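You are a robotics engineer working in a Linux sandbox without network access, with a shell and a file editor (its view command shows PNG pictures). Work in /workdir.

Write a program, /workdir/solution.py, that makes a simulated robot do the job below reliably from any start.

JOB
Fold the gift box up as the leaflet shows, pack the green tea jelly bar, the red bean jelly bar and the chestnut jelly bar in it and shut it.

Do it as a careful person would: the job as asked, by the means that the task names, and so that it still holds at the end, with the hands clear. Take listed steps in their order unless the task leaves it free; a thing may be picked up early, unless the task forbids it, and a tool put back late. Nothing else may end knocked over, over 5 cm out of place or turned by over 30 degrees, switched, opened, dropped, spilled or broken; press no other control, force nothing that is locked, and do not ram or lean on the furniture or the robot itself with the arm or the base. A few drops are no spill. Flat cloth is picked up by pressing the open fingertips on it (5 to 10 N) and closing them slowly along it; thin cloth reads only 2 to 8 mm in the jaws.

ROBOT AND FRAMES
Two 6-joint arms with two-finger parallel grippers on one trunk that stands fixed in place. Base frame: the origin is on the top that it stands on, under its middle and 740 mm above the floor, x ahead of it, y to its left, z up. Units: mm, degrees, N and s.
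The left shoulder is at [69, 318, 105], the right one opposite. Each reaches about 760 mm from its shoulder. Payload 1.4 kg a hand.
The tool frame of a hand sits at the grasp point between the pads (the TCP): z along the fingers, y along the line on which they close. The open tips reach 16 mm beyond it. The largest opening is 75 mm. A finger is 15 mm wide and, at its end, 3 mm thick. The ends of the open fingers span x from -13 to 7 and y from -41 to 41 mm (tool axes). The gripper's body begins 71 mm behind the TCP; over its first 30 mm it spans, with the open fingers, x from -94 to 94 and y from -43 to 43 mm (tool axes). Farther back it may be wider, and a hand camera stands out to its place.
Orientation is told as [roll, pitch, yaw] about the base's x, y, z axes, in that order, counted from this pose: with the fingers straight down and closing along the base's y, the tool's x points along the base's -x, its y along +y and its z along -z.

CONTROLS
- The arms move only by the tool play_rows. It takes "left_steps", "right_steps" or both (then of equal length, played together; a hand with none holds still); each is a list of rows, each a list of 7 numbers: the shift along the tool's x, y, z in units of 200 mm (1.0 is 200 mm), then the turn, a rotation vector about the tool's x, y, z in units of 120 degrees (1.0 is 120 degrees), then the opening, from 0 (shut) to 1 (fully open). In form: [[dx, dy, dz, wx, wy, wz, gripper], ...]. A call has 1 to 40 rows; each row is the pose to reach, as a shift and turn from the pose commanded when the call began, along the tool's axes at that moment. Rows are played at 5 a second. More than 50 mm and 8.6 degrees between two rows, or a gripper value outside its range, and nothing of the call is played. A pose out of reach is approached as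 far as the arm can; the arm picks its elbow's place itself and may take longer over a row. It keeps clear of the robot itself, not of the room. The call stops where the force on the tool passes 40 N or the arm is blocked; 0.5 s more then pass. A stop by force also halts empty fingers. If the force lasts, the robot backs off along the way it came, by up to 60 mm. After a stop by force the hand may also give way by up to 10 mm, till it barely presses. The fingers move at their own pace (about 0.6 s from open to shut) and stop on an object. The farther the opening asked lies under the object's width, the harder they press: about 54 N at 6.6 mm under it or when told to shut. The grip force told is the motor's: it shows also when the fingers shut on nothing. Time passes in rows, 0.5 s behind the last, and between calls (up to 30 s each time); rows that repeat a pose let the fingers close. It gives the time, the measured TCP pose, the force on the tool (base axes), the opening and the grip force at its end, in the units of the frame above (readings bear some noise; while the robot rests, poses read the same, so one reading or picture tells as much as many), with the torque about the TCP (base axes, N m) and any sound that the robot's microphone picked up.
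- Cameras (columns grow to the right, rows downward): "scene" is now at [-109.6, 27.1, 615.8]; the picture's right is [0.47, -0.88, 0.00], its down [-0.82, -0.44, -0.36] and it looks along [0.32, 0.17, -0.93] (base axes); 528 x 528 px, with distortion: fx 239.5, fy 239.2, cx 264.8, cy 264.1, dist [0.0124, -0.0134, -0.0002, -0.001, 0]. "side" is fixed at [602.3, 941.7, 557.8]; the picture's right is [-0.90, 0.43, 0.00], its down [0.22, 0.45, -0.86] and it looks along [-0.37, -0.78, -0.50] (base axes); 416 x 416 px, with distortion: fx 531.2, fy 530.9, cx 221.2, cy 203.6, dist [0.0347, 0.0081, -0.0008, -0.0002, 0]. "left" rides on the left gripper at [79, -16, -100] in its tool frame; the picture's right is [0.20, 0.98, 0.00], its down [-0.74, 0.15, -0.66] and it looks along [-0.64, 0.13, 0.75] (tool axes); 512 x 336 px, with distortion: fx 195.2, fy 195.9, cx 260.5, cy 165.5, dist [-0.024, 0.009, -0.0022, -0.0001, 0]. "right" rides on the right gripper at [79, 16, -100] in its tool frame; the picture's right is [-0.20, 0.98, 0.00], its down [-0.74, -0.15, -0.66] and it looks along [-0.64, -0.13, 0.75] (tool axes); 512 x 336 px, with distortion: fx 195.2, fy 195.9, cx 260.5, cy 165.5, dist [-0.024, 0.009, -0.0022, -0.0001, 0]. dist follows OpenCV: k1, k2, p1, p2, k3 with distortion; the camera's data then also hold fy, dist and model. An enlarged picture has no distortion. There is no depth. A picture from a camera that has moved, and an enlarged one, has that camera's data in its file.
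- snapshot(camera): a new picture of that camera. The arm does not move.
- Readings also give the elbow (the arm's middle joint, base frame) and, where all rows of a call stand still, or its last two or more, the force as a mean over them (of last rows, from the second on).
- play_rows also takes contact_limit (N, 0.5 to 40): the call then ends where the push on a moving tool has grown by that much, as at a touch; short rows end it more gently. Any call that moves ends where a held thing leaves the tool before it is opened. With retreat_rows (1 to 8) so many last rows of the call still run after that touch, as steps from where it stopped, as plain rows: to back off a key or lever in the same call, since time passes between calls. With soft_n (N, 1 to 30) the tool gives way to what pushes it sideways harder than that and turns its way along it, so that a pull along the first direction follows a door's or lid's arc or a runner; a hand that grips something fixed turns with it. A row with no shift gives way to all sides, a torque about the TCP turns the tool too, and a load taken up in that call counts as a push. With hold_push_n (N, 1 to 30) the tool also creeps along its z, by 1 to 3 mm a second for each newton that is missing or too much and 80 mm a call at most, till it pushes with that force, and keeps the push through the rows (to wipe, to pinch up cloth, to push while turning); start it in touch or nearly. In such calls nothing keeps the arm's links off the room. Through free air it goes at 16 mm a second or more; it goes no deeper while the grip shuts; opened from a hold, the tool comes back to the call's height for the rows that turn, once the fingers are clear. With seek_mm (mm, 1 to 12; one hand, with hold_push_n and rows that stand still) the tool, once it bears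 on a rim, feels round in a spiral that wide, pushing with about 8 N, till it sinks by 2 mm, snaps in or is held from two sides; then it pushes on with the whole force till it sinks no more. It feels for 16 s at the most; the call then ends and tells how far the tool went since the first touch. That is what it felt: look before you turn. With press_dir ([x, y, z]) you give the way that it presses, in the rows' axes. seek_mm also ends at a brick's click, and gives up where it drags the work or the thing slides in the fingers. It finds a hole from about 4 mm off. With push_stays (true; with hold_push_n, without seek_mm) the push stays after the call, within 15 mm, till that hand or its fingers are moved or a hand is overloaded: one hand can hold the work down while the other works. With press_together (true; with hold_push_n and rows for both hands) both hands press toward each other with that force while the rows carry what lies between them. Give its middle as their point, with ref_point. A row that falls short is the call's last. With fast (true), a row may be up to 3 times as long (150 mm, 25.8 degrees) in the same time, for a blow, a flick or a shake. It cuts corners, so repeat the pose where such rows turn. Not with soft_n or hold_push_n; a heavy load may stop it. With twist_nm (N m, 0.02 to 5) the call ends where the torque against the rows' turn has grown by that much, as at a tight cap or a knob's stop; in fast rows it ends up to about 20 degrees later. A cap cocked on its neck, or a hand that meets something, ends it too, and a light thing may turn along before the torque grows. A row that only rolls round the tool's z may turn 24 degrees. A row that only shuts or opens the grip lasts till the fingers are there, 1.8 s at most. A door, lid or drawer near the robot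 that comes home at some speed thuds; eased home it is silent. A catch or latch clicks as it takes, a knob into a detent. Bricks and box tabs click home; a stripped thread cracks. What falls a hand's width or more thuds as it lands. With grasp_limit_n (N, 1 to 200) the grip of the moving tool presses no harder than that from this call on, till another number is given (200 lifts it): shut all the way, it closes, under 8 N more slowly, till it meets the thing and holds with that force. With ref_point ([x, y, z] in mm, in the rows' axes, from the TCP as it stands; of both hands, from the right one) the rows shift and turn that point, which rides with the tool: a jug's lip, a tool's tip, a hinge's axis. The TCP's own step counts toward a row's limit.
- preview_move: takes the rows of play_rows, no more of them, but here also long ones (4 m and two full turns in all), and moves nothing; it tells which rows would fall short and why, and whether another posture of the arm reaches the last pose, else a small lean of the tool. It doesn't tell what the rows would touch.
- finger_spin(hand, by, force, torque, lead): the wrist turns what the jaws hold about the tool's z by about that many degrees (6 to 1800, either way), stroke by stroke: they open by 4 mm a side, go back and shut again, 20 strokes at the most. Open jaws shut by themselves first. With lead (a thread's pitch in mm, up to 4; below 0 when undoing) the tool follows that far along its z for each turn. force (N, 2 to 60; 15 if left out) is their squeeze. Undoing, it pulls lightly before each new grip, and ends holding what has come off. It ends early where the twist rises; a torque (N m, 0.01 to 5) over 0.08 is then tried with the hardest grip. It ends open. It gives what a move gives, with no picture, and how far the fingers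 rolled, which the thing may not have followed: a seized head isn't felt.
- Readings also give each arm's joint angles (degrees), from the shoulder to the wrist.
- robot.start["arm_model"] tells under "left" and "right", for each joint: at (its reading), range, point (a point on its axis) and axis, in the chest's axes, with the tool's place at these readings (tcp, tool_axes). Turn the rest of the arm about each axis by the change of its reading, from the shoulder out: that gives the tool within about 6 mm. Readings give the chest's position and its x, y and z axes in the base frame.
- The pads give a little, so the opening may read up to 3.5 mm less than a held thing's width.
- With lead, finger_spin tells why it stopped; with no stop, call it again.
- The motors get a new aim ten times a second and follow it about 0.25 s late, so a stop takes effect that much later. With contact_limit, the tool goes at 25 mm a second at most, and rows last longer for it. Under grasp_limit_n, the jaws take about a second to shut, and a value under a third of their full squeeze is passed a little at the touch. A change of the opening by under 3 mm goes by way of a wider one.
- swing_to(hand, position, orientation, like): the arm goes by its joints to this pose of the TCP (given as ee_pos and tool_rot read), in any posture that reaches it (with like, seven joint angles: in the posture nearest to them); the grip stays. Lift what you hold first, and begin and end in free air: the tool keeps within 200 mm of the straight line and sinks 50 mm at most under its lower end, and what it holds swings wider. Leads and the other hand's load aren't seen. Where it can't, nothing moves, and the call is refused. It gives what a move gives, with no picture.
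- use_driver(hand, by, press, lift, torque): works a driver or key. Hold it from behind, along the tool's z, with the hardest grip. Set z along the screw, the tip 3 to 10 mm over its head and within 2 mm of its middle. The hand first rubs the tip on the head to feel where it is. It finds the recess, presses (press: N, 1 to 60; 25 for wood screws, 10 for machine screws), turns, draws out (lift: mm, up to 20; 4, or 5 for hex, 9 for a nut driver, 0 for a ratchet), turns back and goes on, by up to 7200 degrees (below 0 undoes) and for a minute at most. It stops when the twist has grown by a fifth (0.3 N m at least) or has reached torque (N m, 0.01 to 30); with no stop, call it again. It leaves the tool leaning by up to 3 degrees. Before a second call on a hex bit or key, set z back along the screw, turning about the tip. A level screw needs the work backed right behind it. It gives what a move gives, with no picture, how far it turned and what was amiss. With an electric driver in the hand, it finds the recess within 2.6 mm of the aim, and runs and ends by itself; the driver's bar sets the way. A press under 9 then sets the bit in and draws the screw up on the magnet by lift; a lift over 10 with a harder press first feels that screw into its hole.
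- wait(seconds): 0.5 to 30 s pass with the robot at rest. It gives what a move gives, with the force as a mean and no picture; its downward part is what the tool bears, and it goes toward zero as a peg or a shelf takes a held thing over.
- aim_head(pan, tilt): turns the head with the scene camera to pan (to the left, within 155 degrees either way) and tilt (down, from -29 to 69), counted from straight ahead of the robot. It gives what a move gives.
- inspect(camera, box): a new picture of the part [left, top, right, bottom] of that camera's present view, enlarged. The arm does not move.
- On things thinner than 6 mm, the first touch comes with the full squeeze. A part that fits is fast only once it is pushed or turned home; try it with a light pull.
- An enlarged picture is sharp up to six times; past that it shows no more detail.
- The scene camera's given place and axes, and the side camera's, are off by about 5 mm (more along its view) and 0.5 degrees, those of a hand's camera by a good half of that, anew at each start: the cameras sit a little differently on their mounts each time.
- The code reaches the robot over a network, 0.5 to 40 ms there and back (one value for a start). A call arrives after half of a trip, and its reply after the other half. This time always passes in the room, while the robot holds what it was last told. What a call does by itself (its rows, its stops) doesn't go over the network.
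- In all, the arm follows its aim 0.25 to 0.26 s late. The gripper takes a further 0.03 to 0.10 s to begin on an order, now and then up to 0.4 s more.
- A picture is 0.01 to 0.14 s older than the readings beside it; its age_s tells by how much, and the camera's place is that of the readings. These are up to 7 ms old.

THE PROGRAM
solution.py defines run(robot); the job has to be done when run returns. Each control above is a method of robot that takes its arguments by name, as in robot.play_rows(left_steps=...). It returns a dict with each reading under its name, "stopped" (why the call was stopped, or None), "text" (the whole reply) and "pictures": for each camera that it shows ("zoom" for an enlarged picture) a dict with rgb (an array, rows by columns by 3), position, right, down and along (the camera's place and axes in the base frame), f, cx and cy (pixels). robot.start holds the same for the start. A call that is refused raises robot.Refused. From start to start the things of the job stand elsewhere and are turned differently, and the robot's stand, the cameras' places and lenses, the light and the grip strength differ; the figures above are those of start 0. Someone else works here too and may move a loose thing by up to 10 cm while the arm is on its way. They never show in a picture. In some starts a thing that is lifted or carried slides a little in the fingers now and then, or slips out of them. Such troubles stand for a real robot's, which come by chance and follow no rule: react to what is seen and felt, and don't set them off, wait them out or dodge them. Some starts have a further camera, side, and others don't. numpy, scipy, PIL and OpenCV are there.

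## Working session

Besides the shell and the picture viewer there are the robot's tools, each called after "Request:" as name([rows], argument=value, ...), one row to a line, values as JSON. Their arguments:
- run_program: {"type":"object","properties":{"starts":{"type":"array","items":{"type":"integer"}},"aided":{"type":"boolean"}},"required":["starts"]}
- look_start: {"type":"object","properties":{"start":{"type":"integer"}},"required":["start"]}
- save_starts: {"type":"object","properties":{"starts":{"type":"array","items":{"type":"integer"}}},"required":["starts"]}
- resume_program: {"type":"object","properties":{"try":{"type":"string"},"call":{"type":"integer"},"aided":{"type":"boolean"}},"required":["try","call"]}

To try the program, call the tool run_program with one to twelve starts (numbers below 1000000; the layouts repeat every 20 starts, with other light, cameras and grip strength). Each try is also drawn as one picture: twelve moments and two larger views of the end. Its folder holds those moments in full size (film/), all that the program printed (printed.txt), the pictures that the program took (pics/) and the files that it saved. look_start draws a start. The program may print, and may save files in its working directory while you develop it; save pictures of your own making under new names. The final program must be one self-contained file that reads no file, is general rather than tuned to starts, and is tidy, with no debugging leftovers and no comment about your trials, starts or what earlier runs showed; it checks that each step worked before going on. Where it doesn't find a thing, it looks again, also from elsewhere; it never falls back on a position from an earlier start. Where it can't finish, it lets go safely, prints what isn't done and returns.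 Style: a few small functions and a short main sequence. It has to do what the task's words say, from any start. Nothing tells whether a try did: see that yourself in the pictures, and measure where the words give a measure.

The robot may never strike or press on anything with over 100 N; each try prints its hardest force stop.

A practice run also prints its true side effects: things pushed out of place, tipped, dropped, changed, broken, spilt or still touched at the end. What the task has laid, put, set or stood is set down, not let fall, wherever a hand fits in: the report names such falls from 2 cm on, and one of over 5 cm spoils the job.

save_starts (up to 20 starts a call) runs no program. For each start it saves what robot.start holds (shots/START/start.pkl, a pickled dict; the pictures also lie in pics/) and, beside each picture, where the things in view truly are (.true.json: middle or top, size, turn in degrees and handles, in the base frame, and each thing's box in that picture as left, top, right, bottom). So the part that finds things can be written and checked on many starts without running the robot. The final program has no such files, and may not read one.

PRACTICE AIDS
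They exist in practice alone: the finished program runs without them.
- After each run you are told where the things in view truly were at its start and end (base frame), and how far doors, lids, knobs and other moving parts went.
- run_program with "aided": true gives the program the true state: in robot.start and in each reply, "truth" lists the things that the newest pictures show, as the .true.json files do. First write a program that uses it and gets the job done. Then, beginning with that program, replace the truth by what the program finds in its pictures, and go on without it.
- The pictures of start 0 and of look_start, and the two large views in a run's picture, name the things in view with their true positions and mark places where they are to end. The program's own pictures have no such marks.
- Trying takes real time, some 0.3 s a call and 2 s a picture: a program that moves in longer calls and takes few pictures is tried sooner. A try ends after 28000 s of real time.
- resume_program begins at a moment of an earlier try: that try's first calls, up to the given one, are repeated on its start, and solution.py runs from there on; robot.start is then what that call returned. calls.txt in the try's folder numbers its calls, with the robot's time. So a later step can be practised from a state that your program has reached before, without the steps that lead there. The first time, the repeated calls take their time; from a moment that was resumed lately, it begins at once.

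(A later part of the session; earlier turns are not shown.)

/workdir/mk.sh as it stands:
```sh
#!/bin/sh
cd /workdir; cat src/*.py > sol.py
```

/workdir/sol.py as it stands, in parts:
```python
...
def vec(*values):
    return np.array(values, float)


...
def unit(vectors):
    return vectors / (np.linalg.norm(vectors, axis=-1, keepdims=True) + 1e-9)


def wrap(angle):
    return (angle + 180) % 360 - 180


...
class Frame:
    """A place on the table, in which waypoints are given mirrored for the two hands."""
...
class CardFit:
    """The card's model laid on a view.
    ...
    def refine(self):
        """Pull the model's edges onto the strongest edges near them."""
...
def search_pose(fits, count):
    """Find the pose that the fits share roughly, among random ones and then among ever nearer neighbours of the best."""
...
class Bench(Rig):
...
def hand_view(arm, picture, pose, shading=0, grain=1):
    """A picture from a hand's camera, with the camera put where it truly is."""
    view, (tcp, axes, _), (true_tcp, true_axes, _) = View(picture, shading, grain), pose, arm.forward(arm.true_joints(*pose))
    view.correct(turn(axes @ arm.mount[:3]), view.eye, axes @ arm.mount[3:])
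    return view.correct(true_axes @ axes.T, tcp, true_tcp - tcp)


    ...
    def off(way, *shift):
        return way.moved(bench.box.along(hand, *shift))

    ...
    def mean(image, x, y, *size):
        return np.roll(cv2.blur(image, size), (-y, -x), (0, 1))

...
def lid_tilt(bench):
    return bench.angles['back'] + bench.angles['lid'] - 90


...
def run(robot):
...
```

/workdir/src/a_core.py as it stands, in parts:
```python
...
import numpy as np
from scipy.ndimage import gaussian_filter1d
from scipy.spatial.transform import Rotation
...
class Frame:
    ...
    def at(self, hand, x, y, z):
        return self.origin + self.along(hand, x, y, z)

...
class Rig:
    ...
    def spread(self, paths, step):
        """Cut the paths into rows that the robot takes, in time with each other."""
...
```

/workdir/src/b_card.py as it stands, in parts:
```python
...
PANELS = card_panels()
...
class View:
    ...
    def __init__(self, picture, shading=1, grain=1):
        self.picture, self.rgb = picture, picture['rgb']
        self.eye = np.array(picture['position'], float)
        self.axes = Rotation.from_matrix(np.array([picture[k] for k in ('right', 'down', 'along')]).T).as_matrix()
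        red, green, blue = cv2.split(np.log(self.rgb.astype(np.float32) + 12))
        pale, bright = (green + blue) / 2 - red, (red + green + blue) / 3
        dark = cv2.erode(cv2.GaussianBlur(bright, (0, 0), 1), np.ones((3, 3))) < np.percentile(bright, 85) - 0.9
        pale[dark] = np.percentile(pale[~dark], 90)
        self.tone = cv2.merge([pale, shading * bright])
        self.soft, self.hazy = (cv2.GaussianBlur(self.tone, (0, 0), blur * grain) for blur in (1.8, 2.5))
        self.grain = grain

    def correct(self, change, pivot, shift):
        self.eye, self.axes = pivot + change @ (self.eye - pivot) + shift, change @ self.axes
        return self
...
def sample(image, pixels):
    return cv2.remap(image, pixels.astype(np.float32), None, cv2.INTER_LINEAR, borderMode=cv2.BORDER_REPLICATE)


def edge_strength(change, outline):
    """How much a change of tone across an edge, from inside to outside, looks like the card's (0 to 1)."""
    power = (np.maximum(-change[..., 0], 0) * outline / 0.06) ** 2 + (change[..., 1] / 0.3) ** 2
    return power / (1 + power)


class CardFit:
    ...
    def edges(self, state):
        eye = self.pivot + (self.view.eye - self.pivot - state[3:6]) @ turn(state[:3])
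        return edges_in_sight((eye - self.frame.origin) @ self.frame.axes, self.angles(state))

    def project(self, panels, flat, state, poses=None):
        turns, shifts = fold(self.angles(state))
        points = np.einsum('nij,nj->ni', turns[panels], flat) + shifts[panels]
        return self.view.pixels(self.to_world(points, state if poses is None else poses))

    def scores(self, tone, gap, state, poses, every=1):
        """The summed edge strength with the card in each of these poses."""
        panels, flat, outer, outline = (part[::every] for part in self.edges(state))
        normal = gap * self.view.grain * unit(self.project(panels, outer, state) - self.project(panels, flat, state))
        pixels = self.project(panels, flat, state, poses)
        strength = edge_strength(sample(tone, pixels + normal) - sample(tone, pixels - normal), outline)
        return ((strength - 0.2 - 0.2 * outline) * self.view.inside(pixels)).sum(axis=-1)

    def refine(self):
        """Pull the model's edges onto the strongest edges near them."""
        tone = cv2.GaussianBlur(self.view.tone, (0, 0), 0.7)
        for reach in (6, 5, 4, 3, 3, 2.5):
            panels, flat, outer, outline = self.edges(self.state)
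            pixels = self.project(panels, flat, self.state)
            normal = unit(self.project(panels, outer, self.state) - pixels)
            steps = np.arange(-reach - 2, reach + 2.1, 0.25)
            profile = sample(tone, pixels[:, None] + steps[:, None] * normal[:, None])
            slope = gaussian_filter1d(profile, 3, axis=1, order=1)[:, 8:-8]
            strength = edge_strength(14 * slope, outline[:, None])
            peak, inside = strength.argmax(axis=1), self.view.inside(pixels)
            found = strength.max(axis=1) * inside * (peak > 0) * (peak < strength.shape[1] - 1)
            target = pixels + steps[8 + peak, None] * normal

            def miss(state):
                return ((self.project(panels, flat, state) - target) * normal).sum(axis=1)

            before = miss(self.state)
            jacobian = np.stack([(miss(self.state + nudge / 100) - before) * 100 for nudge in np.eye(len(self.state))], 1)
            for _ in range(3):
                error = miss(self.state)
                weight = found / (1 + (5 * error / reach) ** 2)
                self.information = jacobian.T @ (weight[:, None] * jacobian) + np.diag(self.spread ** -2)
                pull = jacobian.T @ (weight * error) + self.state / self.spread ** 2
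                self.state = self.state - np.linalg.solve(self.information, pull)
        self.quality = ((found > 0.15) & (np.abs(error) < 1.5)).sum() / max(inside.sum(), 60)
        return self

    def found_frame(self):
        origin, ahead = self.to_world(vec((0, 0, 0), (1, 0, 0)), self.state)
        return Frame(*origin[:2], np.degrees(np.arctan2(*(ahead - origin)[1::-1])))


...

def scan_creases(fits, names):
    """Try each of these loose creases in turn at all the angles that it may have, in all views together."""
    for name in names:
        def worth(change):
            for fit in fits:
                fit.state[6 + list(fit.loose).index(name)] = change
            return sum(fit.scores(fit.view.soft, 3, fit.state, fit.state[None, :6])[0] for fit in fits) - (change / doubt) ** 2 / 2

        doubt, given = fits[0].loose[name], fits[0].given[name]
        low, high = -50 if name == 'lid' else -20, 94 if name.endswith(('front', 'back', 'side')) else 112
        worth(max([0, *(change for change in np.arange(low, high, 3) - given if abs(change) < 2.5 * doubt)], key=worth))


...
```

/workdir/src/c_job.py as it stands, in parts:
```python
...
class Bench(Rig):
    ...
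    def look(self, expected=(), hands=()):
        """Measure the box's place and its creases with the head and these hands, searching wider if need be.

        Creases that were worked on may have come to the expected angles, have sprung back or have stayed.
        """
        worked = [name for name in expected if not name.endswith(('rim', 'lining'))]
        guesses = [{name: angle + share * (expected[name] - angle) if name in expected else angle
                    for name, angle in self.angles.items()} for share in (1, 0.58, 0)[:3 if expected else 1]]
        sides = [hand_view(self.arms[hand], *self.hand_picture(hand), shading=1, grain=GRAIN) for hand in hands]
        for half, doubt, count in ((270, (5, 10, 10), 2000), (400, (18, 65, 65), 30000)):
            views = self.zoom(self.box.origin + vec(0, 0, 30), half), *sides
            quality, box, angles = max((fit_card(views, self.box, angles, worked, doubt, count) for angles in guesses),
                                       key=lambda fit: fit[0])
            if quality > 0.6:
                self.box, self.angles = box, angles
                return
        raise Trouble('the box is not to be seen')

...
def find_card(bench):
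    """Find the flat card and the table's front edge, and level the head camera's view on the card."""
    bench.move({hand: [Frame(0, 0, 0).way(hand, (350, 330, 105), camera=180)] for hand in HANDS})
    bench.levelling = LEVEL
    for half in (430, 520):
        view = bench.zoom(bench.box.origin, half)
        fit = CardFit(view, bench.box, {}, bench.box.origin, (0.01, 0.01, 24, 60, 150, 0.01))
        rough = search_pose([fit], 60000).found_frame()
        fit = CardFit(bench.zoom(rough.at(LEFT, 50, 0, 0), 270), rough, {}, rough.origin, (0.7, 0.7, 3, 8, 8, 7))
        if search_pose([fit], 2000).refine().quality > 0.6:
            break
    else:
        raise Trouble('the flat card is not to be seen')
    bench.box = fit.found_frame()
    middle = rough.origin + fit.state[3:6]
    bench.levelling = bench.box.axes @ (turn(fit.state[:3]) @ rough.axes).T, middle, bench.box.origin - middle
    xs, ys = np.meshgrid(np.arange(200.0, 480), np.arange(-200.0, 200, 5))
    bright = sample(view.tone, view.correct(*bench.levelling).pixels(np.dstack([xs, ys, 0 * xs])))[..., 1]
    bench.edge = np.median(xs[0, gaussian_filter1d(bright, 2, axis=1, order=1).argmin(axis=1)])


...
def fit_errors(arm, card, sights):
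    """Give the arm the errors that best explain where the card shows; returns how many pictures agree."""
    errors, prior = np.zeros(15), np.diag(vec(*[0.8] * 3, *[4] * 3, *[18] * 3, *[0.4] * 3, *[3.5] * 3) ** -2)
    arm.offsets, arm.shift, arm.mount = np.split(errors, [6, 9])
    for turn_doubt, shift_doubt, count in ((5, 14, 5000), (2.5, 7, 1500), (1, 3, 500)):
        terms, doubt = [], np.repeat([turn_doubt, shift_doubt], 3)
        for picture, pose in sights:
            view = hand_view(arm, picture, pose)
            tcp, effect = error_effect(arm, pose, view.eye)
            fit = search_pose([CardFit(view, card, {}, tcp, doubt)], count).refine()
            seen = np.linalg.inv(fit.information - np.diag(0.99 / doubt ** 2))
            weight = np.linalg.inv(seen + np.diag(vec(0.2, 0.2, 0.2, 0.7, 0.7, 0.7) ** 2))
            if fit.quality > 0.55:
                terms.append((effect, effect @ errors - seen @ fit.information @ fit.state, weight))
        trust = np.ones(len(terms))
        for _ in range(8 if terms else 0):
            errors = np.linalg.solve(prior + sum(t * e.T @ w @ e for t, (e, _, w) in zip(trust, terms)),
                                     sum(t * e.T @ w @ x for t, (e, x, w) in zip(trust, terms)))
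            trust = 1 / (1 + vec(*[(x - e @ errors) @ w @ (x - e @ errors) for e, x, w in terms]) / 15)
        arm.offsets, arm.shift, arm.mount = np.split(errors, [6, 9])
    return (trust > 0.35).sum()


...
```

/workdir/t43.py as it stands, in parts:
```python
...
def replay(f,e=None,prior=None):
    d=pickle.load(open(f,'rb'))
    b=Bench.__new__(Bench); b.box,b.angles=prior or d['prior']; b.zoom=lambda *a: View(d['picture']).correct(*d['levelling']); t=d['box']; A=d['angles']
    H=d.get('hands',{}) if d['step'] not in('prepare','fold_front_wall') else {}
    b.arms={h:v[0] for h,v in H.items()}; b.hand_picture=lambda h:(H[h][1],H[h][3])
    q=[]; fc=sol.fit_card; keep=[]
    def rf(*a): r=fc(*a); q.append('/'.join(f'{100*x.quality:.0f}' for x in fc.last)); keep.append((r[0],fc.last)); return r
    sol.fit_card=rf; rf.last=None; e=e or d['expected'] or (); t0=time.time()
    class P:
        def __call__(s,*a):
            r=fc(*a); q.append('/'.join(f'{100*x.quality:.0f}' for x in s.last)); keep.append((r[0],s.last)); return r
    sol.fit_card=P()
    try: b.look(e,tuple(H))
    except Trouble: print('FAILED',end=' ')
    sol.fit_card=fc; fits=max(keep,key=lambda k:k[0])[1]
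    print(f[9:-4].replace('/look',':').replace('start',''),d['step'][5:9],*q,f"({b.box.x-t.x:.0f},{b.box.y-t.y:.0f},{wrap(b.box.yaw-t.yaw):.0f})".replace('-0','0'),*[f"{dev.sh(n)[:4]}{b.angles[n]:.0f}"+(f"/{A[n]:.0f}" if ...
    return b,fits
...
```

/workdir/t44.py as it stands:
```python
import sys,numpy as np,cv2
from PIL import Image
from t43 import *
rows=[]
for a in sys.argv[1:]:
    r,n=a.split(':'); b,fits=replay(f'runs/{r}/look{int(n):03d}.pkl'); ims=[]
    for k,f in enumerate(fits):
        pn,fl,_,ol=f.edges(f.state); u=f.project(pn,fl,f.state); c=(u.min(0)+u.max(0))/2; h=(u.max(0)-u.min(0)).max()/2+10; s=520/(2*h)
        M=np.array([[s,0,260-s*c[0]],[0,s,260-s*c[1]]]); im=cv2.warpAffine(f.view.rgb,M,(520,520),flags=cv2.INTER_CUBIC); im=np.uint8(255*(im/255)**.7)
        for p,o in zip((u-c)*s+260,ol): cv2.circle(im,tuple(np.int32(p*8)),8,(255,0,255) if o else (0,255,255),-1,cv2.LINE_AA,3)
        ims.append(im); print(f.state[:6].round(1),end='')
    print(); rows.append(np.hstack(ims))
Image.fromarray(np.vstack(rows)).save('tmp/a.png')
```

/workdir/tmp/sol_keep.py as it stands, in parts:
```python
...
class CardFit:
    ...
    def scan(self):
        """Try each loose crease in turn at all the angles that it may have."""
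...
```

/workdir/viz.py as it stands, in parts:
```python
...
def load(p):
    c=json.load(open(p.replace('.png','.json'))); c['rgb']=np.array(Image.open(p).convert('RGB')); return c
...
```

View /workdir/tmp/a.png

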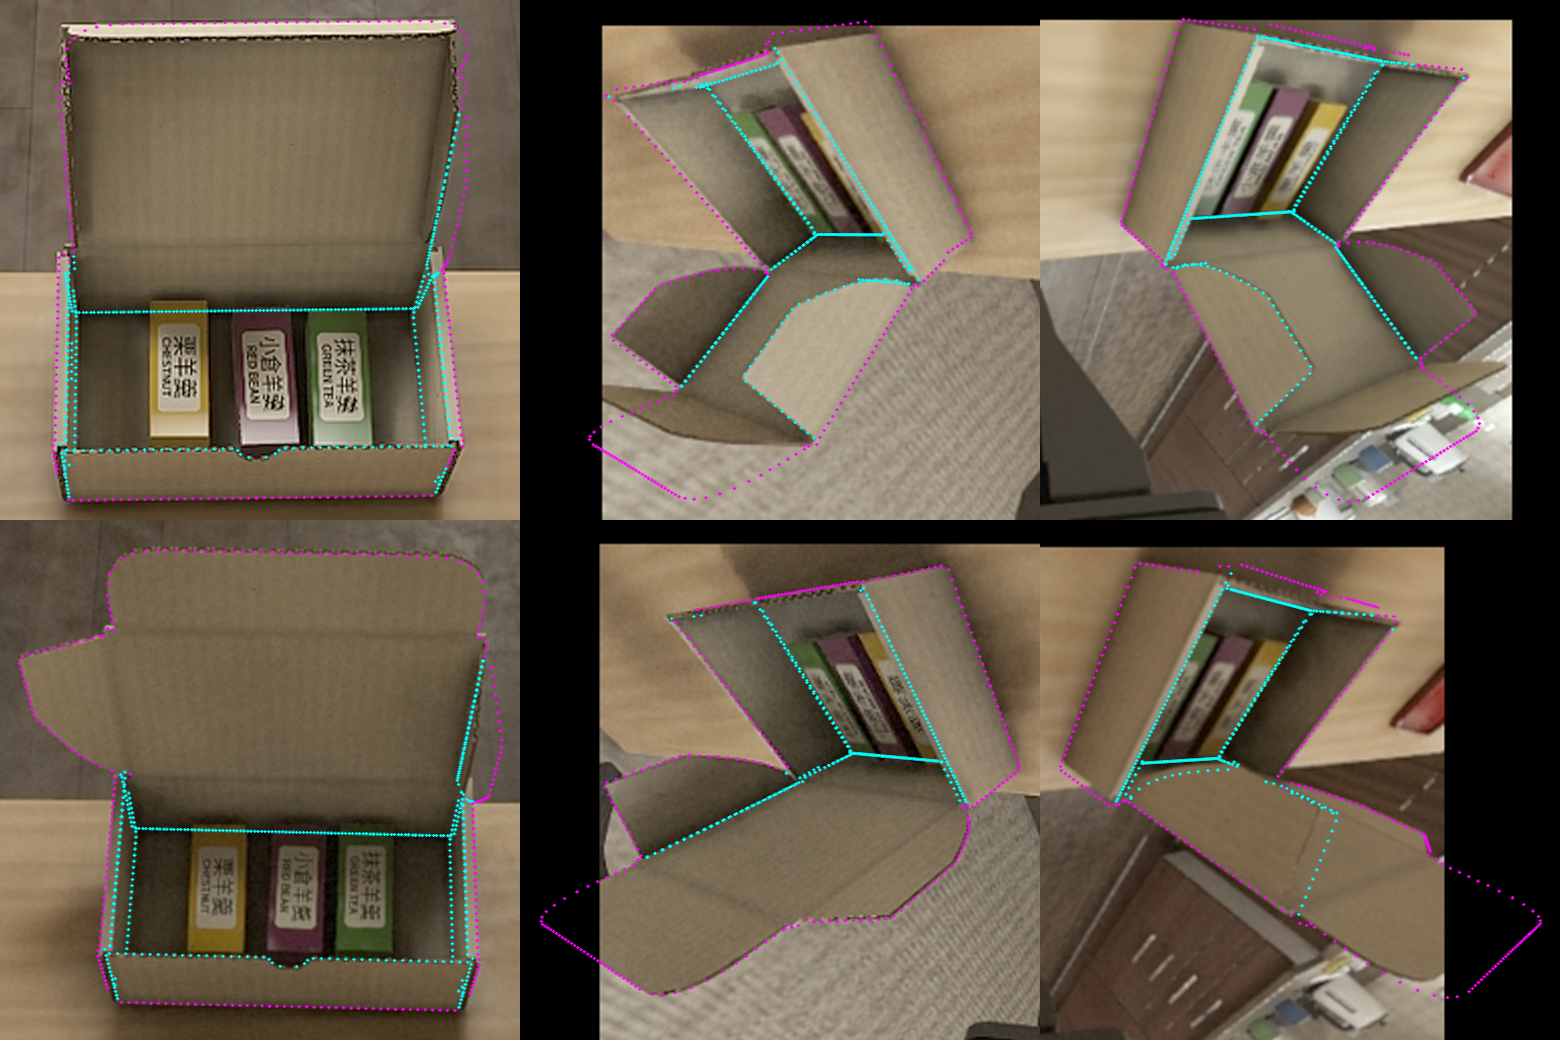

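```bash
cd /workdir; cat > t45.py <<'E'
import pickle,glob,sys,numpy as np
from sol import *
import dev
P=vec(270,0,50)
for r in sys.argv[1:]:
  corr={}
  for f in sorted(glob.glob(f'runs/074_start{r}/look*.pkl')):
    d=pickle.load(open(f,'rb'))
    if not d.get('hands') or d['step'] in('prepare','fold_front_wall','fold_side_wall','shut_lid'): continue
    ang={**d['prior'][1],**d['expected'],**{k:a for k,a in d['angles'].items() if k in d['fresh']}}
    if d['step']=='fold_ears': ang['back']=75
    if d['step']=='fold_tuck': ang['back']=85
    print(f[9:-4][5:],d['step'][5:9],end=' ')
    for h,(arm,p,z,pose) in d['hands'].items():
        v=hand_view(arm,p,pose,1,.7)
        fit=search_pose([CardFit(v,d['box'],ang,P,(1,1,1,4,4,4),{'front':3,'back':4,'lid':4})],2000).refine()
        print(fit.state[:6],f'{fit.quality:.2f}',end=' ')
    print()
E
python3 t45.py 45 47 48
```

```text
45/look096 roun [ 0.4 -0.1  0.2 -1.2  0.5 -2.5] 0.55 [-0.3  0.7  0.  -1.6 -1.8 -2.5] 0.91 
45/look112 back [-0.1 -0.5  0.1 -0.8  0.6 -1.6] 0.79 [-0.1 -0.5  0.1 -1.5 -1.  -3.8] 0.85 
45/look134 ears [ 0.4  1.2  0.  -1.8  2.7  0. ] 0.78 [-0.8  1.2  0.3 -2.2 -2.7 -1.1] 0.67 
45/look155 ears [ 0.1  0.2  0.7  0.3  2.  -1.4] 0.71 [-0.5  0.6  0.4 -1.5 -2.1 -1.8] 0.85 
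45/look305 wing [ 0.1  1.4  0.1 -0.8  1.2  0.3] 0.78 [-1.3 -0.5  0.2 -3.6 -3.4 -2.7] 0.72 
45/look322 wing [ 0.2  1.7  0.1 -1.4 -0.7  0. ] 0.79 [-1.2  0.1 -0.   1.6 -4.7 -2.7] 0.71 
45/look342 tuck [ 0.1  1.2  0.5 -4.3  2.5  0.4] 0.73 [-0.4  0.  -0.1 -2.7 -2.8 -2.5] 0.70 
47/look095 roun [ 0.7  0.2 -0.9 -4.6  2.  -4.1] 0.76 [-0.1  0.6 -0.7 -4.7 -2.5 -4.2] 0.93 
47/look111 back [ 0.  -1.1 -0.2 -4.7  1.7 -4.8] 0.80 [-0.8 -0.9 -0.  -6.  -2.7 -3.9] 0.87 
47/look133 ears [ 0.4  1.5 -0.7 -4.3  3.6 -2.6] 0.76 [-0.9  1.4  0.1 -6.9 -4.1 -1.2] 0.71 
47/look154 ears [ 0.6  1.3 -0.3 -4.1  3.7 -2.3] 0.75 [-0.5  0.5  0.2 -5.8 -2.9 -2.9] 0.79 
47/look175 ears [ 0.6  1.3 -0.3 -3.6  4.  -2.6] 0.78 [-0.6  0.9  0.3 -5.4 -3.2 -2.4] 0.82 
47/look196 ears [ 0.6  1.2 -1.1 -3.5  3.  -3. ] 0.82 [-0.5  0.4 -0.7 -5.2 -3.4 -2.9] 0.82 
47/look340 wing [ 2.4 -0.  -0.8 -4.5  6.   0.1] 0.62 [-1.9 -0.4 -1.6 -8.2 -3.8 -0.5] 0.57 
47/look357 wing [ 0.8  0.6 -0.4 -4.1  3.1 -3.7] 0.68 [ -2.5  -0.1  -0.4  -5.2 -15.3   6.9] 0.67 
47/look374 wing [ 0.9  1.9 -0.4 -4.4  1.7 -2.3] 0.70 [-0.3 -0.1 -0.3 -5.8 -4.2 -3.1] 0.75 
47/look393 tuck [ 0.7  0.4 -0.3 -4.4  2.2 -3. ] 0.72 [-0.7 -0.1 -0.2 -6.8 -4.5 -3.4] 0.72 
48/look103 roun [ 0.2  0.6  0.2 -2.7  1.2 -3.6] 0.63 [-0.6  0.3  0.5 -3.9 -3.9 -5. ] 0.67 
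48/look119 back [-1.4  0.9 -0.6 -6.5  5.3  6.2] 0.62 [-0.8 -0.2  0.2 -3.1 -4.5 -5.1] 0.90 
48/look141 ears [ 0.2  1.   0.9 -1.6  3.1 -3. ] 0.75 [-1.   0.9  0.9 -4.1 -4.  -4.6] 0.73 
48/look162 ears [ 0.3  0.3  0.3 -2.4  2.1 -3.7] 0.73 [-1.   0.9  0.5 -3.7 -4.5 -4.7] 0.82 
48/look313 wing [ 0.2  1.   0.  -1.8  1.9 -2.4] 0.80 [-0.5  0.1  0.2 -4.5 -3.5 -5.8] 0.69 
48/look330 wing [ 0.4  1.7  0.8 -2.5  1.2 -1.8] 0.76 [-0.6  0.1  0.7 -4.2 -4.  -5.6] 0.72 
48/look349 tuck [ 0.2  1.1  0.5 -2.4  2.8 -2. ] 0.81 [-1.  -0.   0.3 -3.6 -4.8 -5.2] 0.75 
```

```bash
cd /workdir; cat > t46.py <<'E'
import sys,numpy as np
from t43 import *
r,n=sys.argv[1].split(':'); name=sys.argv[2]
b,fits=replay(f'runs/{r}/look{int(n):03d}.pkl'); A=np.arange(-3,112,6); print(A)
for f in fits:
    i=6+list(f.loose).index(name); out=[]
    for a in A:
        s=f.state.copy(); s[i]=a-f.given[name]; out.append(f.scores(f.view.soft,3,s,s[None,:6])[0])
    print(np.int32(out-max(out)),round(max(out)), f.view.rgb.shape)
E
V=1 python3 t46.py 074_start47:357 'right wing'; V=1 python3 t46.py 074_start45:342 'tuck'; cat tmp/e1.txt | grep -E 'wing|tuck'
```

```text
47:357 wing 73/69/68 73/69/68 73/69/68 (-1,0,-1) fron88[90,90,85] back92[92,91,95] lid-1[-1,0,-5] Rwin83/94[80,85,91] 14s
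[ -3   3   9  15  21  27  33  39  45  51  57  63  69  75  81  87  93  99 105 111]
[-20 -20 -19 -19 -19 -19 -19 -11 -10  -8  -6  -4  -4  -4  -6  -6   0  -5  -6  -5] 175 (528, 528, 3)
[-42 -43 -41 -40 -39 -40 -41 -10  -9  -8  -5  -1   0   0   0   0   0  -2  -6  -7] 107 (336, 512, 3)
[-15 -14 -10 -12  -5   0  -6  -7  -7  -6  -6  -6  -6  -6  -3 -12 -14 -15 -16 -15] 163 (336, 512, 3)
45:342 tuck 64/68/72 64/68/72 74/75/66 (0,0,0) fron91[89,100,88] back84[102,81,84] lid-14[-22,-12,-16] tuck24[27,33,19] 19s
[ -3   3   9  15  21  27  33  39  45  51  57  63  69  75  81  87  93  99 105 111]
[-34 -32 -32 -32 -29  -2   0 -36 -47 -36 -42 -39 -39 -38 -38 -38 -38 -38 -38 -39] 196 (528, 528, 3)
[-40 -40 -40 -40 -37 -36 -35 -34 -33 -31 -31 -31 -27 -10 -30 -26  -4   0  -2 -13] 165 (336, 512, 3)
[-18 -21 -23 -21 -20 -24 -25 -33 -26 -16 -25 -19 -22 -10 -27 -23 -13   0  -3  -6] 147 (336, 512, 3)
43:317 wing 77/73/78 77/75/78 77/75/78 (-1,0,-1) fron89[89,90,89] back87[87,85,88] lid-1[-0,1,-3] Rwin95/94[95,85,102] 18s
43:335 wing 76/69/81 75/78/82 75/78/82 (-1,0,-1) fron92[93,91,92] back85[86,85,84] lid-3[-2,-3,-3] Lwin-2/-1[-2,-3,-1] 13s
43:353 wing 76/71/81 78/70/81 76/70/81 (-1,0,-1) fron90[89,85,92] back86[86,90,85] lid-5[-3,-9,-4] Lwin-2/-1[-2,-4,-1] 11s
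43:371 wing 72/72/75 74/72/75 74/73/75 (-1,0,0) fron87[88,84,86] back86[85,89,85] lid-5[-2,-8,-4] Lwin-2/-2[-2,-5,-1] 14s
48:313 wing 73/78/52 72/78/52 73/78/61 (0,1,0) fron91[90,90,91] back88[87,88,88] lid-1[2,-1,-3] Rwin94/94[94,87,107] 11s
48:330 wing 72/74/44 72/74/45 73/74/48 (0,1,0) fron91[90,88,97] back89[83,90,92] lid-3[6,-4,-7] Lwin93/94[94,85,95] 13s
48:349 tuck 72/74/74 72/74/73 48/38/41 (0,2,0) fron91[91,91,90] back85[83,85,84] lid-17[-12,-17,-17] tuck73[70,74,72] 17s
50:335 wing 51/60/52 48/62/44 82/74/70 (-1,1,0) fron87[90,92,72] back87[85,82,98] lid-3[-0,2,-16] Rwin-1/-1[-1,-1,-1] 16s
50:353 wing 80/77/70 80/76/69 80/77/70 (0,0,0) fron85[89,90,72] back87[84,83,97] lid-3[-0,0,-16] Rwin-2/-1[-1,-2,-0] 12s
50:371 wing 82/81/69 82/80/69 82/81/68 (0,1,0) fron88[89,91,79] back86[84,83,95] lid-2[-1,0,-13] Rwin-2/-1[-2,-2,0] 16s
```

```bash
cd /workdir; python3 - <<'E'
s=open('src/b_card.py').read()
s=s.replace('''    def refine(self):''','''    def covered(self):
        """Which pixels the card covers."""
        outlines = [vec(*outline) for *_, outline in PANELS.values()]
        panels, flat = np.repeat(range(len(outlines)), [len(outline) for outline in outlines]), np.vstack(outlines)
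        corners = np.int32(self.project(panels, np.c_[flat, np.ones(len(flat))], self.state) * 8)
        mask = np.zeros(self.view.rgb.shape[:2], np.uint8)
        for panel in range(len(outlines)):
            cv2.fillPoly(mask, [corners[panels == panel]], 1, shift=3)
        return mask

    def learn_colours(self):
        """Tell each pixel by its colour how much it is like the card as it lies now (1) or like its surroundings (-1)."""
        mask, cells = self.covered(), tuple(np.moveaxis(self.view.colour, -1, 0))
        counts = []
        for part in (mask, cv2.dilate(mask, np.ones((81, 81))) - mask):
            count = np.zeros((40, 40, 40))
            np.add.at(count, cells, part / max(part.sum(), 1))
            counts.append(gaussian_filter(count, 0.7))
        self.likeness = np.float32((counts[0] - counts[1]) / (counts[0] + counts[1] + 1e-5))[cells]

    def cover_score(self):
        return 0.02 / self.view.grain ** 2 * np.sum(self.likeness * self.covered())

    def full_score(self):
        return self.cover_score() + self.scores(self.view.soft, 3, self.state, self.state[None, :6])[0]

    def refine(self):''')
s=s.replace('''        self.grain = grain
''','''        self.grain = grain
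        colour = cv2.GaussianBlur(cv2.merge([pale_raw * 40 + 28, (green - blue) * 40 + 10, bright * 10 - 22]), (0, 0), 1)
        self.colour = np.clip(colour, 0, 39).astype(int)
''').replace("        dark = cv2","        pale_raw = green - red\n        dark = cv2")
s=s[:s.index("def scan_creases")]+'''def scan(fits, index, values, score):
    """Give one number of the state the value that scores best in all views together."""
    def worth(value):
        for fit in fits:
            fit.state[index] = value
        return sum(map(score, fits)) - (value / fits[0].spread[index]) ** 2 / 2

    worth(max(values, key=worth))


def possible_changes(fit, name):
    low, high = -50 if name == 'lid' else -20, 94 if name.endswith(('front', 'back', 'side')) else 112
    return [0, *(change for change in np.arange(low, high, 3) - fit.given[name] if abs(change) < 2.5 * fit.loose[name])]


def fit_card(views, box, angles, worked, doubt, count):
    """Lay the card on the head's view and on any from the hands; returns the quality, the card's place and its angles.

    The views are taken as one at first; then each may be a little off by itself.
    """
    loose = {'front': 3, 'back': 8, 'lid': 8, **dict.fromkeys(worked, 45)}
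    fits = [CardFit(view, box, angles, box.origin, (0.01, 0.01, *doubt, 0.01), loose) for view in views]
    head = search_pose(fits, count)
    for _ in range(3 if len(views) > 1 else 0):
        for fit in fits:
            fit.learn_colours()
        for index in (2, 3, 4):
            scan(fits, index, head.state[index] + np.linspace(-1, 1, 15) * (3 if index == 2 else 14), CardFit.cover_score)
        for index, name in enumerate(loose, 6):
            scan(fits, index, possible_changes(head, name), CardFit.cover_score)
    fit_card.mid = head.found_frame(), head.angles(head.state)
    box, angles = head.found_frame(), head.angles(head.state)
    fits = [search_pose([CardFit(view, box, angles, box.origin, (lean, lean, 1, 3, 3, 4 * lean), loose)], 300).refine()
            for view, lean in zip(views, (0.01, 0.6, 0.6))]
    for fit in fits:
        fit.learn_colours()
    for index, name in enumerate(loose, 6):
        if name in worked:
            scan(fits, index, possible_changes(fits[0], name), CardFit.full_score)
    weights = [fit.refine().quality ** 2 / np.diag(np.linalg.inv(fit.information)) + 1e-9 for fit in fits]
    state = np.average([fit.state for fit in fits], axis=0, weights=weights)
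    fit_card.last = fits
    return np.mean([fit.quality for fit in fits]), fits[0].found_frame(), fits[0].angles(state)
'''
open('src/b_card.py','w').write(s)
def sub(f,a,b):
    s=open(f).read(); assert s.count(a)==1,(f,a,s.count(a)); open(f,'w').write(s.replace(a,b))
sub('src/a_core.py','import gaussian_filter1d','import gaussian_filter, gaussian_filter1d')
sub('src/c_job.py',"[:3 if expected else 1]","[:1]")
sub('t43.py',"keep.append((r[0],s.last)); return r","keep.append((r[0],s.last)); t=d['box']; m=s.mid; q.append(f'mid({m[0].x-t.x:.0f},{m[0].y-t.y:.0f})'+','.join(f'{m[1][n]:.0f}' for n in s.last[0].loose)); return r")
s=open('t44.py').read().replace("        ims.append(im);","        ims.append(im); L.append(cv2.warpAffine(cv2.merge([np.uint8(127+127*f.likeness)]*3),M,(520,520)));").replace("ims=[]","ims=[]; L=[]").replace("rows.append(np.hstack(ims))","rows.append(np.hstack(ims+L)[::2,::2] if os.environ.get('L') else np.hstack(ims))")
open('t44.py','w').write(s)
E
./mk.sh; L=1 V=1 python3 t44.py 074_start45:342 074_start47:357 074_start50:353 074_start48:162 074_start45:362
```

```text
45:342 tuck 81/72/70 mid(5,1)82,88,-17,73 (0,0,0) fron90[88,92,88] back85[86,86,83] lid-17[-19,-18,-16] tuck74[73,75,74] 5s
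[ 0.   0.   0.6 -5.3 -0.1 -0. ][-0.1 -0.1  0.9 -4.9  0.1 -0.6][-0.4 -0.1  0.3 -7.9 -4.3 -1.6]
47:357 wing 76/71/67 mid(-0,2)85,88,7,94 (-1,0,0) fron88[90,89,85] back92[92,91,94] lid-2[-0,-0,-5] Rwin95/94[95,85,89] 3s
[-0.   0.   0.  -0.6 -1.2 -0. ][ 0.8  0.3  0.2 -3.9  1.9 -4. ][-0.6 -0.5  0.3 -5.  -6.8 -2.1]
50:353 wing 80/76/78 mid(4,1)85,85,-0,4 (0,0,0) fron89[89,90,89] back84[84,81,86] lid-1[-0,2,-5] Rwin-1/-1[-1,-1,-1] 3s
[-0.  -0.  -0.4 -3.8 -1.2 -0. ][ 0.3  0.8 -0.2 -8.9  0.9 -2.7][-0.8  0.1 -0.1 -8.1 -5.5 -4.2]
48:162 ears 75/73/82 mid(-1,-1)85,75,1,106,94 (0,1,0) fron86[86,84,87] back75[75,77,74] lid0[2,-3,2] Rfe86[84,92,88] Rbe87/87[88,88,83] 4s
[-0.   0.   0.1  1.4  1.2 -0. ][ 0.  -0.5  0.7  0.6  1.3 -4.7][-1.   0.6  0.4 -3.2 -4.6 -5.1]
45:362 lid 92/77/87 mid(-2,1)91,86,100 (-1,0,0) fron94[94,91,91] back86[86,87,84] lid96[97,96,95] 3s
[ 0.   0.   0.2  1.6 -0.4 -0. ][-0.3  0.3  0.3  1.3  1.8  0.2][-0.2  0.2  0.5 -3.2 -6.7  0.9]
```

View /workdir/tmp/a.png

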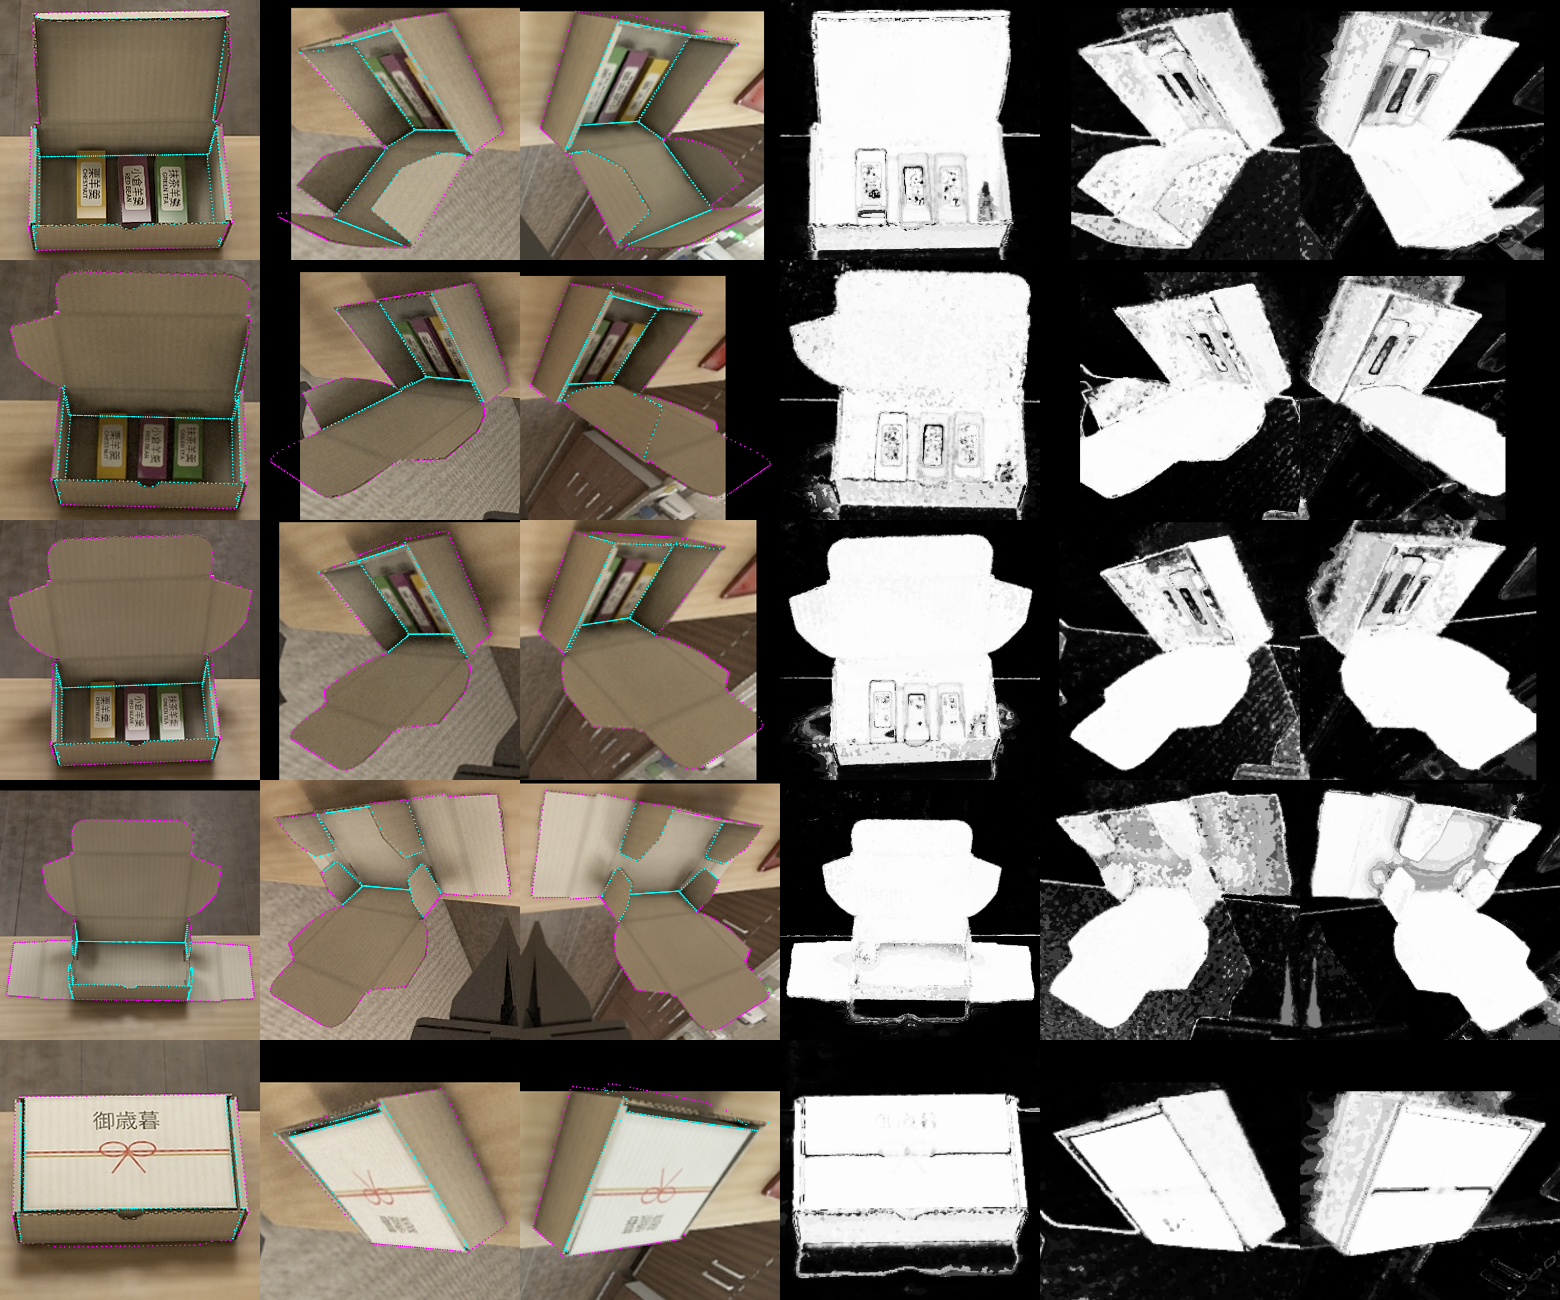

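```bash
cd /workdir; cat > t47.py <<'E'
"""chain replay with both real and did-nothing expectations: python3 t47.py run..."""
import sys,io,contextlib
from t43 import *
rng=np.random.default_rng(int(os.environ.get('S',0)))
def quiet(*a):
    o=io.StringIO()
    with contextlib.redirect_stdout(o): b,f=replay(*a)
    return b,f,o.getvalue().strip()
for r in sys.argv[1:]:
    fs=[f for f in sorted(glob.glob(f'runs/{r}/look*.pkl')) if pickle.load(open(f,'rb')).get('hands')]; D=[pickle.load(open(f,'rb')) for f in fs]; ang=None; out=[]
    for k,(f,d) in enumerate(zip(fs,D)):
        if d['step'] in('prepare','fold_front_wall'): continue
        t=d['box']; box=Frame(t.x+rng.normal()*7,t.y+rng.normal()*7,t.yaw+rng.normal()*2.5); A={n:a for n,a in d['angles'].items() if n in d['fresh']}
        b,fits,s=quiet(f,None,(box,ang or d['prior'][1])); ang=b.angles
        def bad(b,e,ref): return 'FAILED' in s or np.hypot(b.box.x-t.x,b.box.y-t.y)>3 or abs(wrap(b.box.yaw-t.yaw))>1.6 or any(abs(b.angles[n]-ref[n])>8 for n in e if n in ref)
        if bad(b,d['expected'],{**d['expected'],**A,**({'lid':b.angles['lid']} if 'lid' in d['expected'] else {})}) or os.environ.get('A'): print(s)
        out.append(f"{lid_tilt(b):.0f}")
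        nxt=next((x['expected'] for x in D[k+1:] if x['expected'] and x['expected']!=d['expected']),None)
        if nxt:
            b2,fits,s=quiet(f,nxt,(box,ang))
            if bad(b2,nxt,{**ang,**A}): print(' idle',s)
    print(r,'tilts',*out)
E
(V=1 python3 t47.py 074_start43 074_start50  > tmp/e1.txt &) ; V=1 timeout 570 python3 t47.py 074_start45 074_start47; cat tmp/e1.txt
```

```text
 idle 45:155 ears 79/73/70 mid(-0,1)88,76,1,16 (0,1,0) fron87[87,88,88] back77[77,76,78] lid1[2,2,-1] Rsid22/0[24,23,22] 3s
 idle 45:184 side 80/61/73 mid(1,1)88,89,0,16 (0,0,0) fron89[89,89,89] back89[89,89,90] lid-0[2,-0,-3] Lsid8/1[0,4,25] 4s
 idle 45:342 tuck 67/72/53 mid(-1,-0)91,88,92 (0,0,0) fron96[89,96,90] back87[81,88,91] lid99[114,99,99] 3s
074_start45 tilts -90 3 -13 -12 -1 -1 -4 -6 -23 96
 idle 47:154 ears 68/78/63 mid(-4,0)87,76,-2,16 (-1,1,0) fron87[87,87,87] back75[76,75,76] lid0[1,1,-0] Rsid22/0[20,23,22] 3s
 idle 47:175 ears 72/76/68 mid(-3,2)86,70,1,10 (-1,1,0) fron87[87,88,87] back72[72,72,71] lid1[0,1,1] Rsid0/0[1,-3,1] 3s
 idle 47:196 ears 69/83/66 mid(-3,1)85,70,1,13 (-1,0,-1) fron87[87,87,86] back72[72,71,72] lid0[1,1,-1] Rsid18/0[9,24,16] 3s
 idle 47:228 side 70/68/71 mid(-2,1)90,88,-0,91 (-1,0,0) fron90[90,89,90] back88[87,88,89] lid-0[2,-0,-2] Lsid28/1[14,29,26] 3s
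 idle FAILED 47:374 wing 49/70/57 mid(-11,1)88,91,-11,13 52/71/56 mid(-12,1)88,91,-11,16 (-3,-8,4) fron88[86,90,92] back91[88,91,95] lid-4[-9,-2,-4] tuck0[-22,-2,5] 14s
47:393 tuck 50/79/71 mid(0,2)85,88,-17,76 (8,0,0) fron87[81,91,89] back86[105,85,84] lid-17[-37,-17,-16] tuck75[87,74,75] 5s
 idle 47:393 tuck 64/47/66 mid(-4,0)91,88,94 58/48/75 mid(-4,2)91,91,94 (-2,1,0) fron91[91,91,91] back99[91,92,103] lid95[77,88,99] 11s
074_start47 tilts -90 -0 -16 -14 -17 -18 -2 -2 8 1 -3 -21 90
 idle 43:155 ears 79/80/73 mid(1,0)85,75,-0,22 (-1,1,-1) fron86[86,87,87] back75[75,75,76] lid-0[2,-0,-1] Rsid23/0[26,23,22] 3s
 idle 43:176 ears 77/78/72 mid(0,-0)85,74,-1,19 (-1,0,0) fron86[85,87,87] back74[73,73,74] lid-0[2,-0,-1] Rsid13/0[0,23,16] 4s
 idle 43:208 side 72/68/72 mid(1,2)88,88,1,91 (0,0,0) fron90[90,89,91] back88[88,88,89] lid1[2,1,-0] Lsid40/1[38,42,25] 4s
074_start43 tilts -90 2 -15 -15 -17 -1 -1 -4 -8 -9 -9
 idle 50:164 ears 77/71/68 mid(-2,-1)88,76,-0,13 (0,0,-1) fron86[86,86,86] back76[76,75,78] lid0[1,1,-3] Rsid26/0[16,25,28] 3s
 idle 50:185 ears 73/69/65 mid(-0,-1)85,74,-2,13 (0,0,0) fron85[86,86,82] back74[73,73,78] lid-2[0,0,-7] Rsid-0/0[0,-1,-0] 3s
 idle 50:213 side 73/69/71 mid(0,1)88,88,1,91 (0,0,0) fron89[89,90,89] back88[88,88,89] lid1[2,1,-2] Lsid39/1[23,41,26] 3s
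074_start50 tilts -90 2 -15 -14 -17 -1 -2 -6 -7 -7
```

```bash
cd /workdir; python3 - <<'E'
s=open('src/b_card.py').read()
a=s.index("    def refine(self):"); b=s.index("    def found_frame(self):")
s=s[:a]+'''    def match_edges(self, reach):
        """For each edge point: how far off the strongest edge within reach is, how strong, and how the state moves it."""
        panels, flat, outer, outline = self.edges(self.state)
        pixels = self.project(panels, flat, self.state)
        normal = unit(self.project(panels, outer, self.state) - pixels)
        steps = np.arange(-reach - 2, reach + 2.1, 0.25)
        profile = sample(self.view.crisp, pixels[:, None] + steps[:, None] * normal[:, None])
        strength = edge_strength(14 * gaussian_filter1d(profile, 3, axis=1, order=1)[:, 8:-8], outline[:, None])
        peak, inside = strength.argmax(axis=1), self.view.inside(pixels)
        found = strength.max(axis=1) * inside * (peak > 0) * (peak < strength.shape[1] - 1)
        self.quality = ((found > 0.15) & (np.abs(steps[8 + peak]) < 1.5)).sum() / max(inside.sum(), 60)
        slopes = [((self.project(panels, flat, self.state + nudge / 100) - pixels) * normal).sum(axis=1) * 100
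                  for nudge in np.eye(len(self.state))]
        return steps[8 + peak], found, np.transpose(slopes)

'''+s[b:]
s=s.replace("self.soft, self.hazy = (cv2.GaussianBlur(self.tone, (0, 0), blur * grain) for blur in (1.8, 2.5))","self.crisp, self.soft, self.hazy = (cv2.GaussianBlur(self.tone, (0, 0), blur) for blur in (0.7, 1.8 * grain, 2.5 * grain))")
s=s[:s.index("def fit_card")]+'''def refine(fits):
    """Pull the model's edges onto the strongest edges near them. The fits share the angles, but not the pose."""
    size = len(fits[0].state) + 6 * len(fits) - 6
    places = [np.r_[6 * k:6 * k + 6, 6 * len(fits):size] for k in range(len(fits))]
    for reach in (6, 5, 4, 3, 3, 2.5, 2.5):
        matches, step = [fit.match_edges(reach) for fit in fits], np.zeros(size)
        for _ in range(3):
            information, pull = np.zeros((size, size)), np.zeros(size)
            for fit, place, (gaps, found, slopes) in zip(fits, places, matches):
                weighted = slopes.T * found / (1 + (5 * (gaps - slopes @ step[place]) / reach) ** 2)
                fit.information = weighted @ slopes + np.diag(fit.spread ** -2)
                information[np.ix_(place, place)] += fit.information
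                pull[place] += weighted @ gaps - fit.state / fit.spread ** 2
            step = np.linalg.solve(information, pull)
        for fit, place in zip(fits, places):
            fit.state += step[place]
    return fits[0]


def fit_card(views, box, angles, worked, doubt, count):
    """Lay the card on the head's view and on any from the hands: as one at first, then each may be a little off."""
    loose = {'front': 3, 'back': 8, 'lid': 8, **dict.fromkeys(worked, 45)}
    fits = [CardFit(view, box, angles, box.origin, (0.01, 0.01, *doubt, 0.01), loose) for view in views]
    head = search_pose(fits, count)
    for _ in range(3 if len(views) > 1 else 0):
        for fit in fits:
            fit.learn_colours()
        for index, reach in enumerate((3, 14, 14), 2):
            scan(fits, index, head.state[index] + np.linspace(-reach, reach, 15), CardFit.cover_score)
        for index, name in enumerate(loose, 6):
            scan(fits, index, possible_changes(head, name), CardFit.cover_score)
    box, angles = head.found_frame(), head.angles(head.state)
    fits = [search_pose([CardFit(view, box, angles, box.origin, (lean, lean, 1, 3, 3, 4 * lean), loose)], 300)
            for view, lean in zip(views, (0.01, 0.6, 0.6))]
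    refine(fits)
    for fit in fits:
        fit.learn_colours()
    for name in worked:
        scan(fits, 6 + list(loose).index(name), possible_changes(fits[0], name), CardFit.full_score)
    refine(fits)
    return fits
'''
open('src/b_card.py','w').write(s)
def sub(f,a,b):
    s=open(f).read(); assert s.count(a)==1,(f,a,s.count(a)); open(f,'w').write(s.replace(a,b))
f='src/c_job.py'
sub(f,"0)[:1]]","0)[:3 if expected else 1]]")
sub(f,"""            quality, box, angles = max((fit_card(views, self.box, angles, worked, doubt, count) for angles in guesses),
                                       key=lambda fit: fit[0])
            if quality > 0.6:
                self.box, self.angles = box, angles
""","""            fits = max((fit_card(views, self.box, angles, worked, doubt, count) for angles in guesses),
                       key=lambda fits: sum(fit.full_score() for fit in fits))
            if np.mean([fit.quality for fit in fits]) > 0.6:
                self.box, self.angles = fits[0].found_frame(), fits[0].angles(fits[0].state)
""")
sub(f,"if search_pose([fit], 2000).refine().quality","if refine([search_pose([fit], 2000)]).quality")
sub(f,"fit = search_pose([CardFit(view, card, {}, tcp, doubt)], count).refine()","fit = refine([search_pose([CardFit(view, card, {}, tcp, doubt)], count)])")
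s=open('t43.py').read()
a=s.index("    q=[]; fc="); b=s.index("    try: b.look")
s=s[:a]+'''    q=[]; fc=sol.fit_card; keep=[]; e=e or d['expected'] or (); t0=time.time()
    def rf(*a):
        r=fc(*a); sc=sum(x.full_score() for x in r); q.append(f'{sc:.0f}:'+'/'.join(f'{100*x.quality:.0f}' for x in r)); keep.append((sc,r)); return r
    sol.fit_card=rf
'''+s[b:]
s=s.replace("""+('['+','.join(f'{x.angles(x.state)[n]:.0f}' for x in fits)+']' if os.environ.get('V') else '')""","").replace("max(keep,key","max(keep[-3:],key")
open('t43.py','w').write(s)
E
./mk.sh; (python3 t47.py 074_start43 074_start50  > tmp/e1.txt &) ; timeout 575 python3 t47.py 074_start45 074_start47; cat tmp/e1.txt
```

```text
074_start45 tilts -90 3 -13 -12 0 0 -2 -5 -22 93
074_start47 tilts -90 1 -15 -14 -17 -18 -2 -2 9 2 -2 -22 91
074_start43 tilts -90 3 -15 -14 -16 -0 -0 -3 -7 -7 -7
074_start50 tilts -90 2 -14 -13 -16 -1 -1 -5 -6 -7
```

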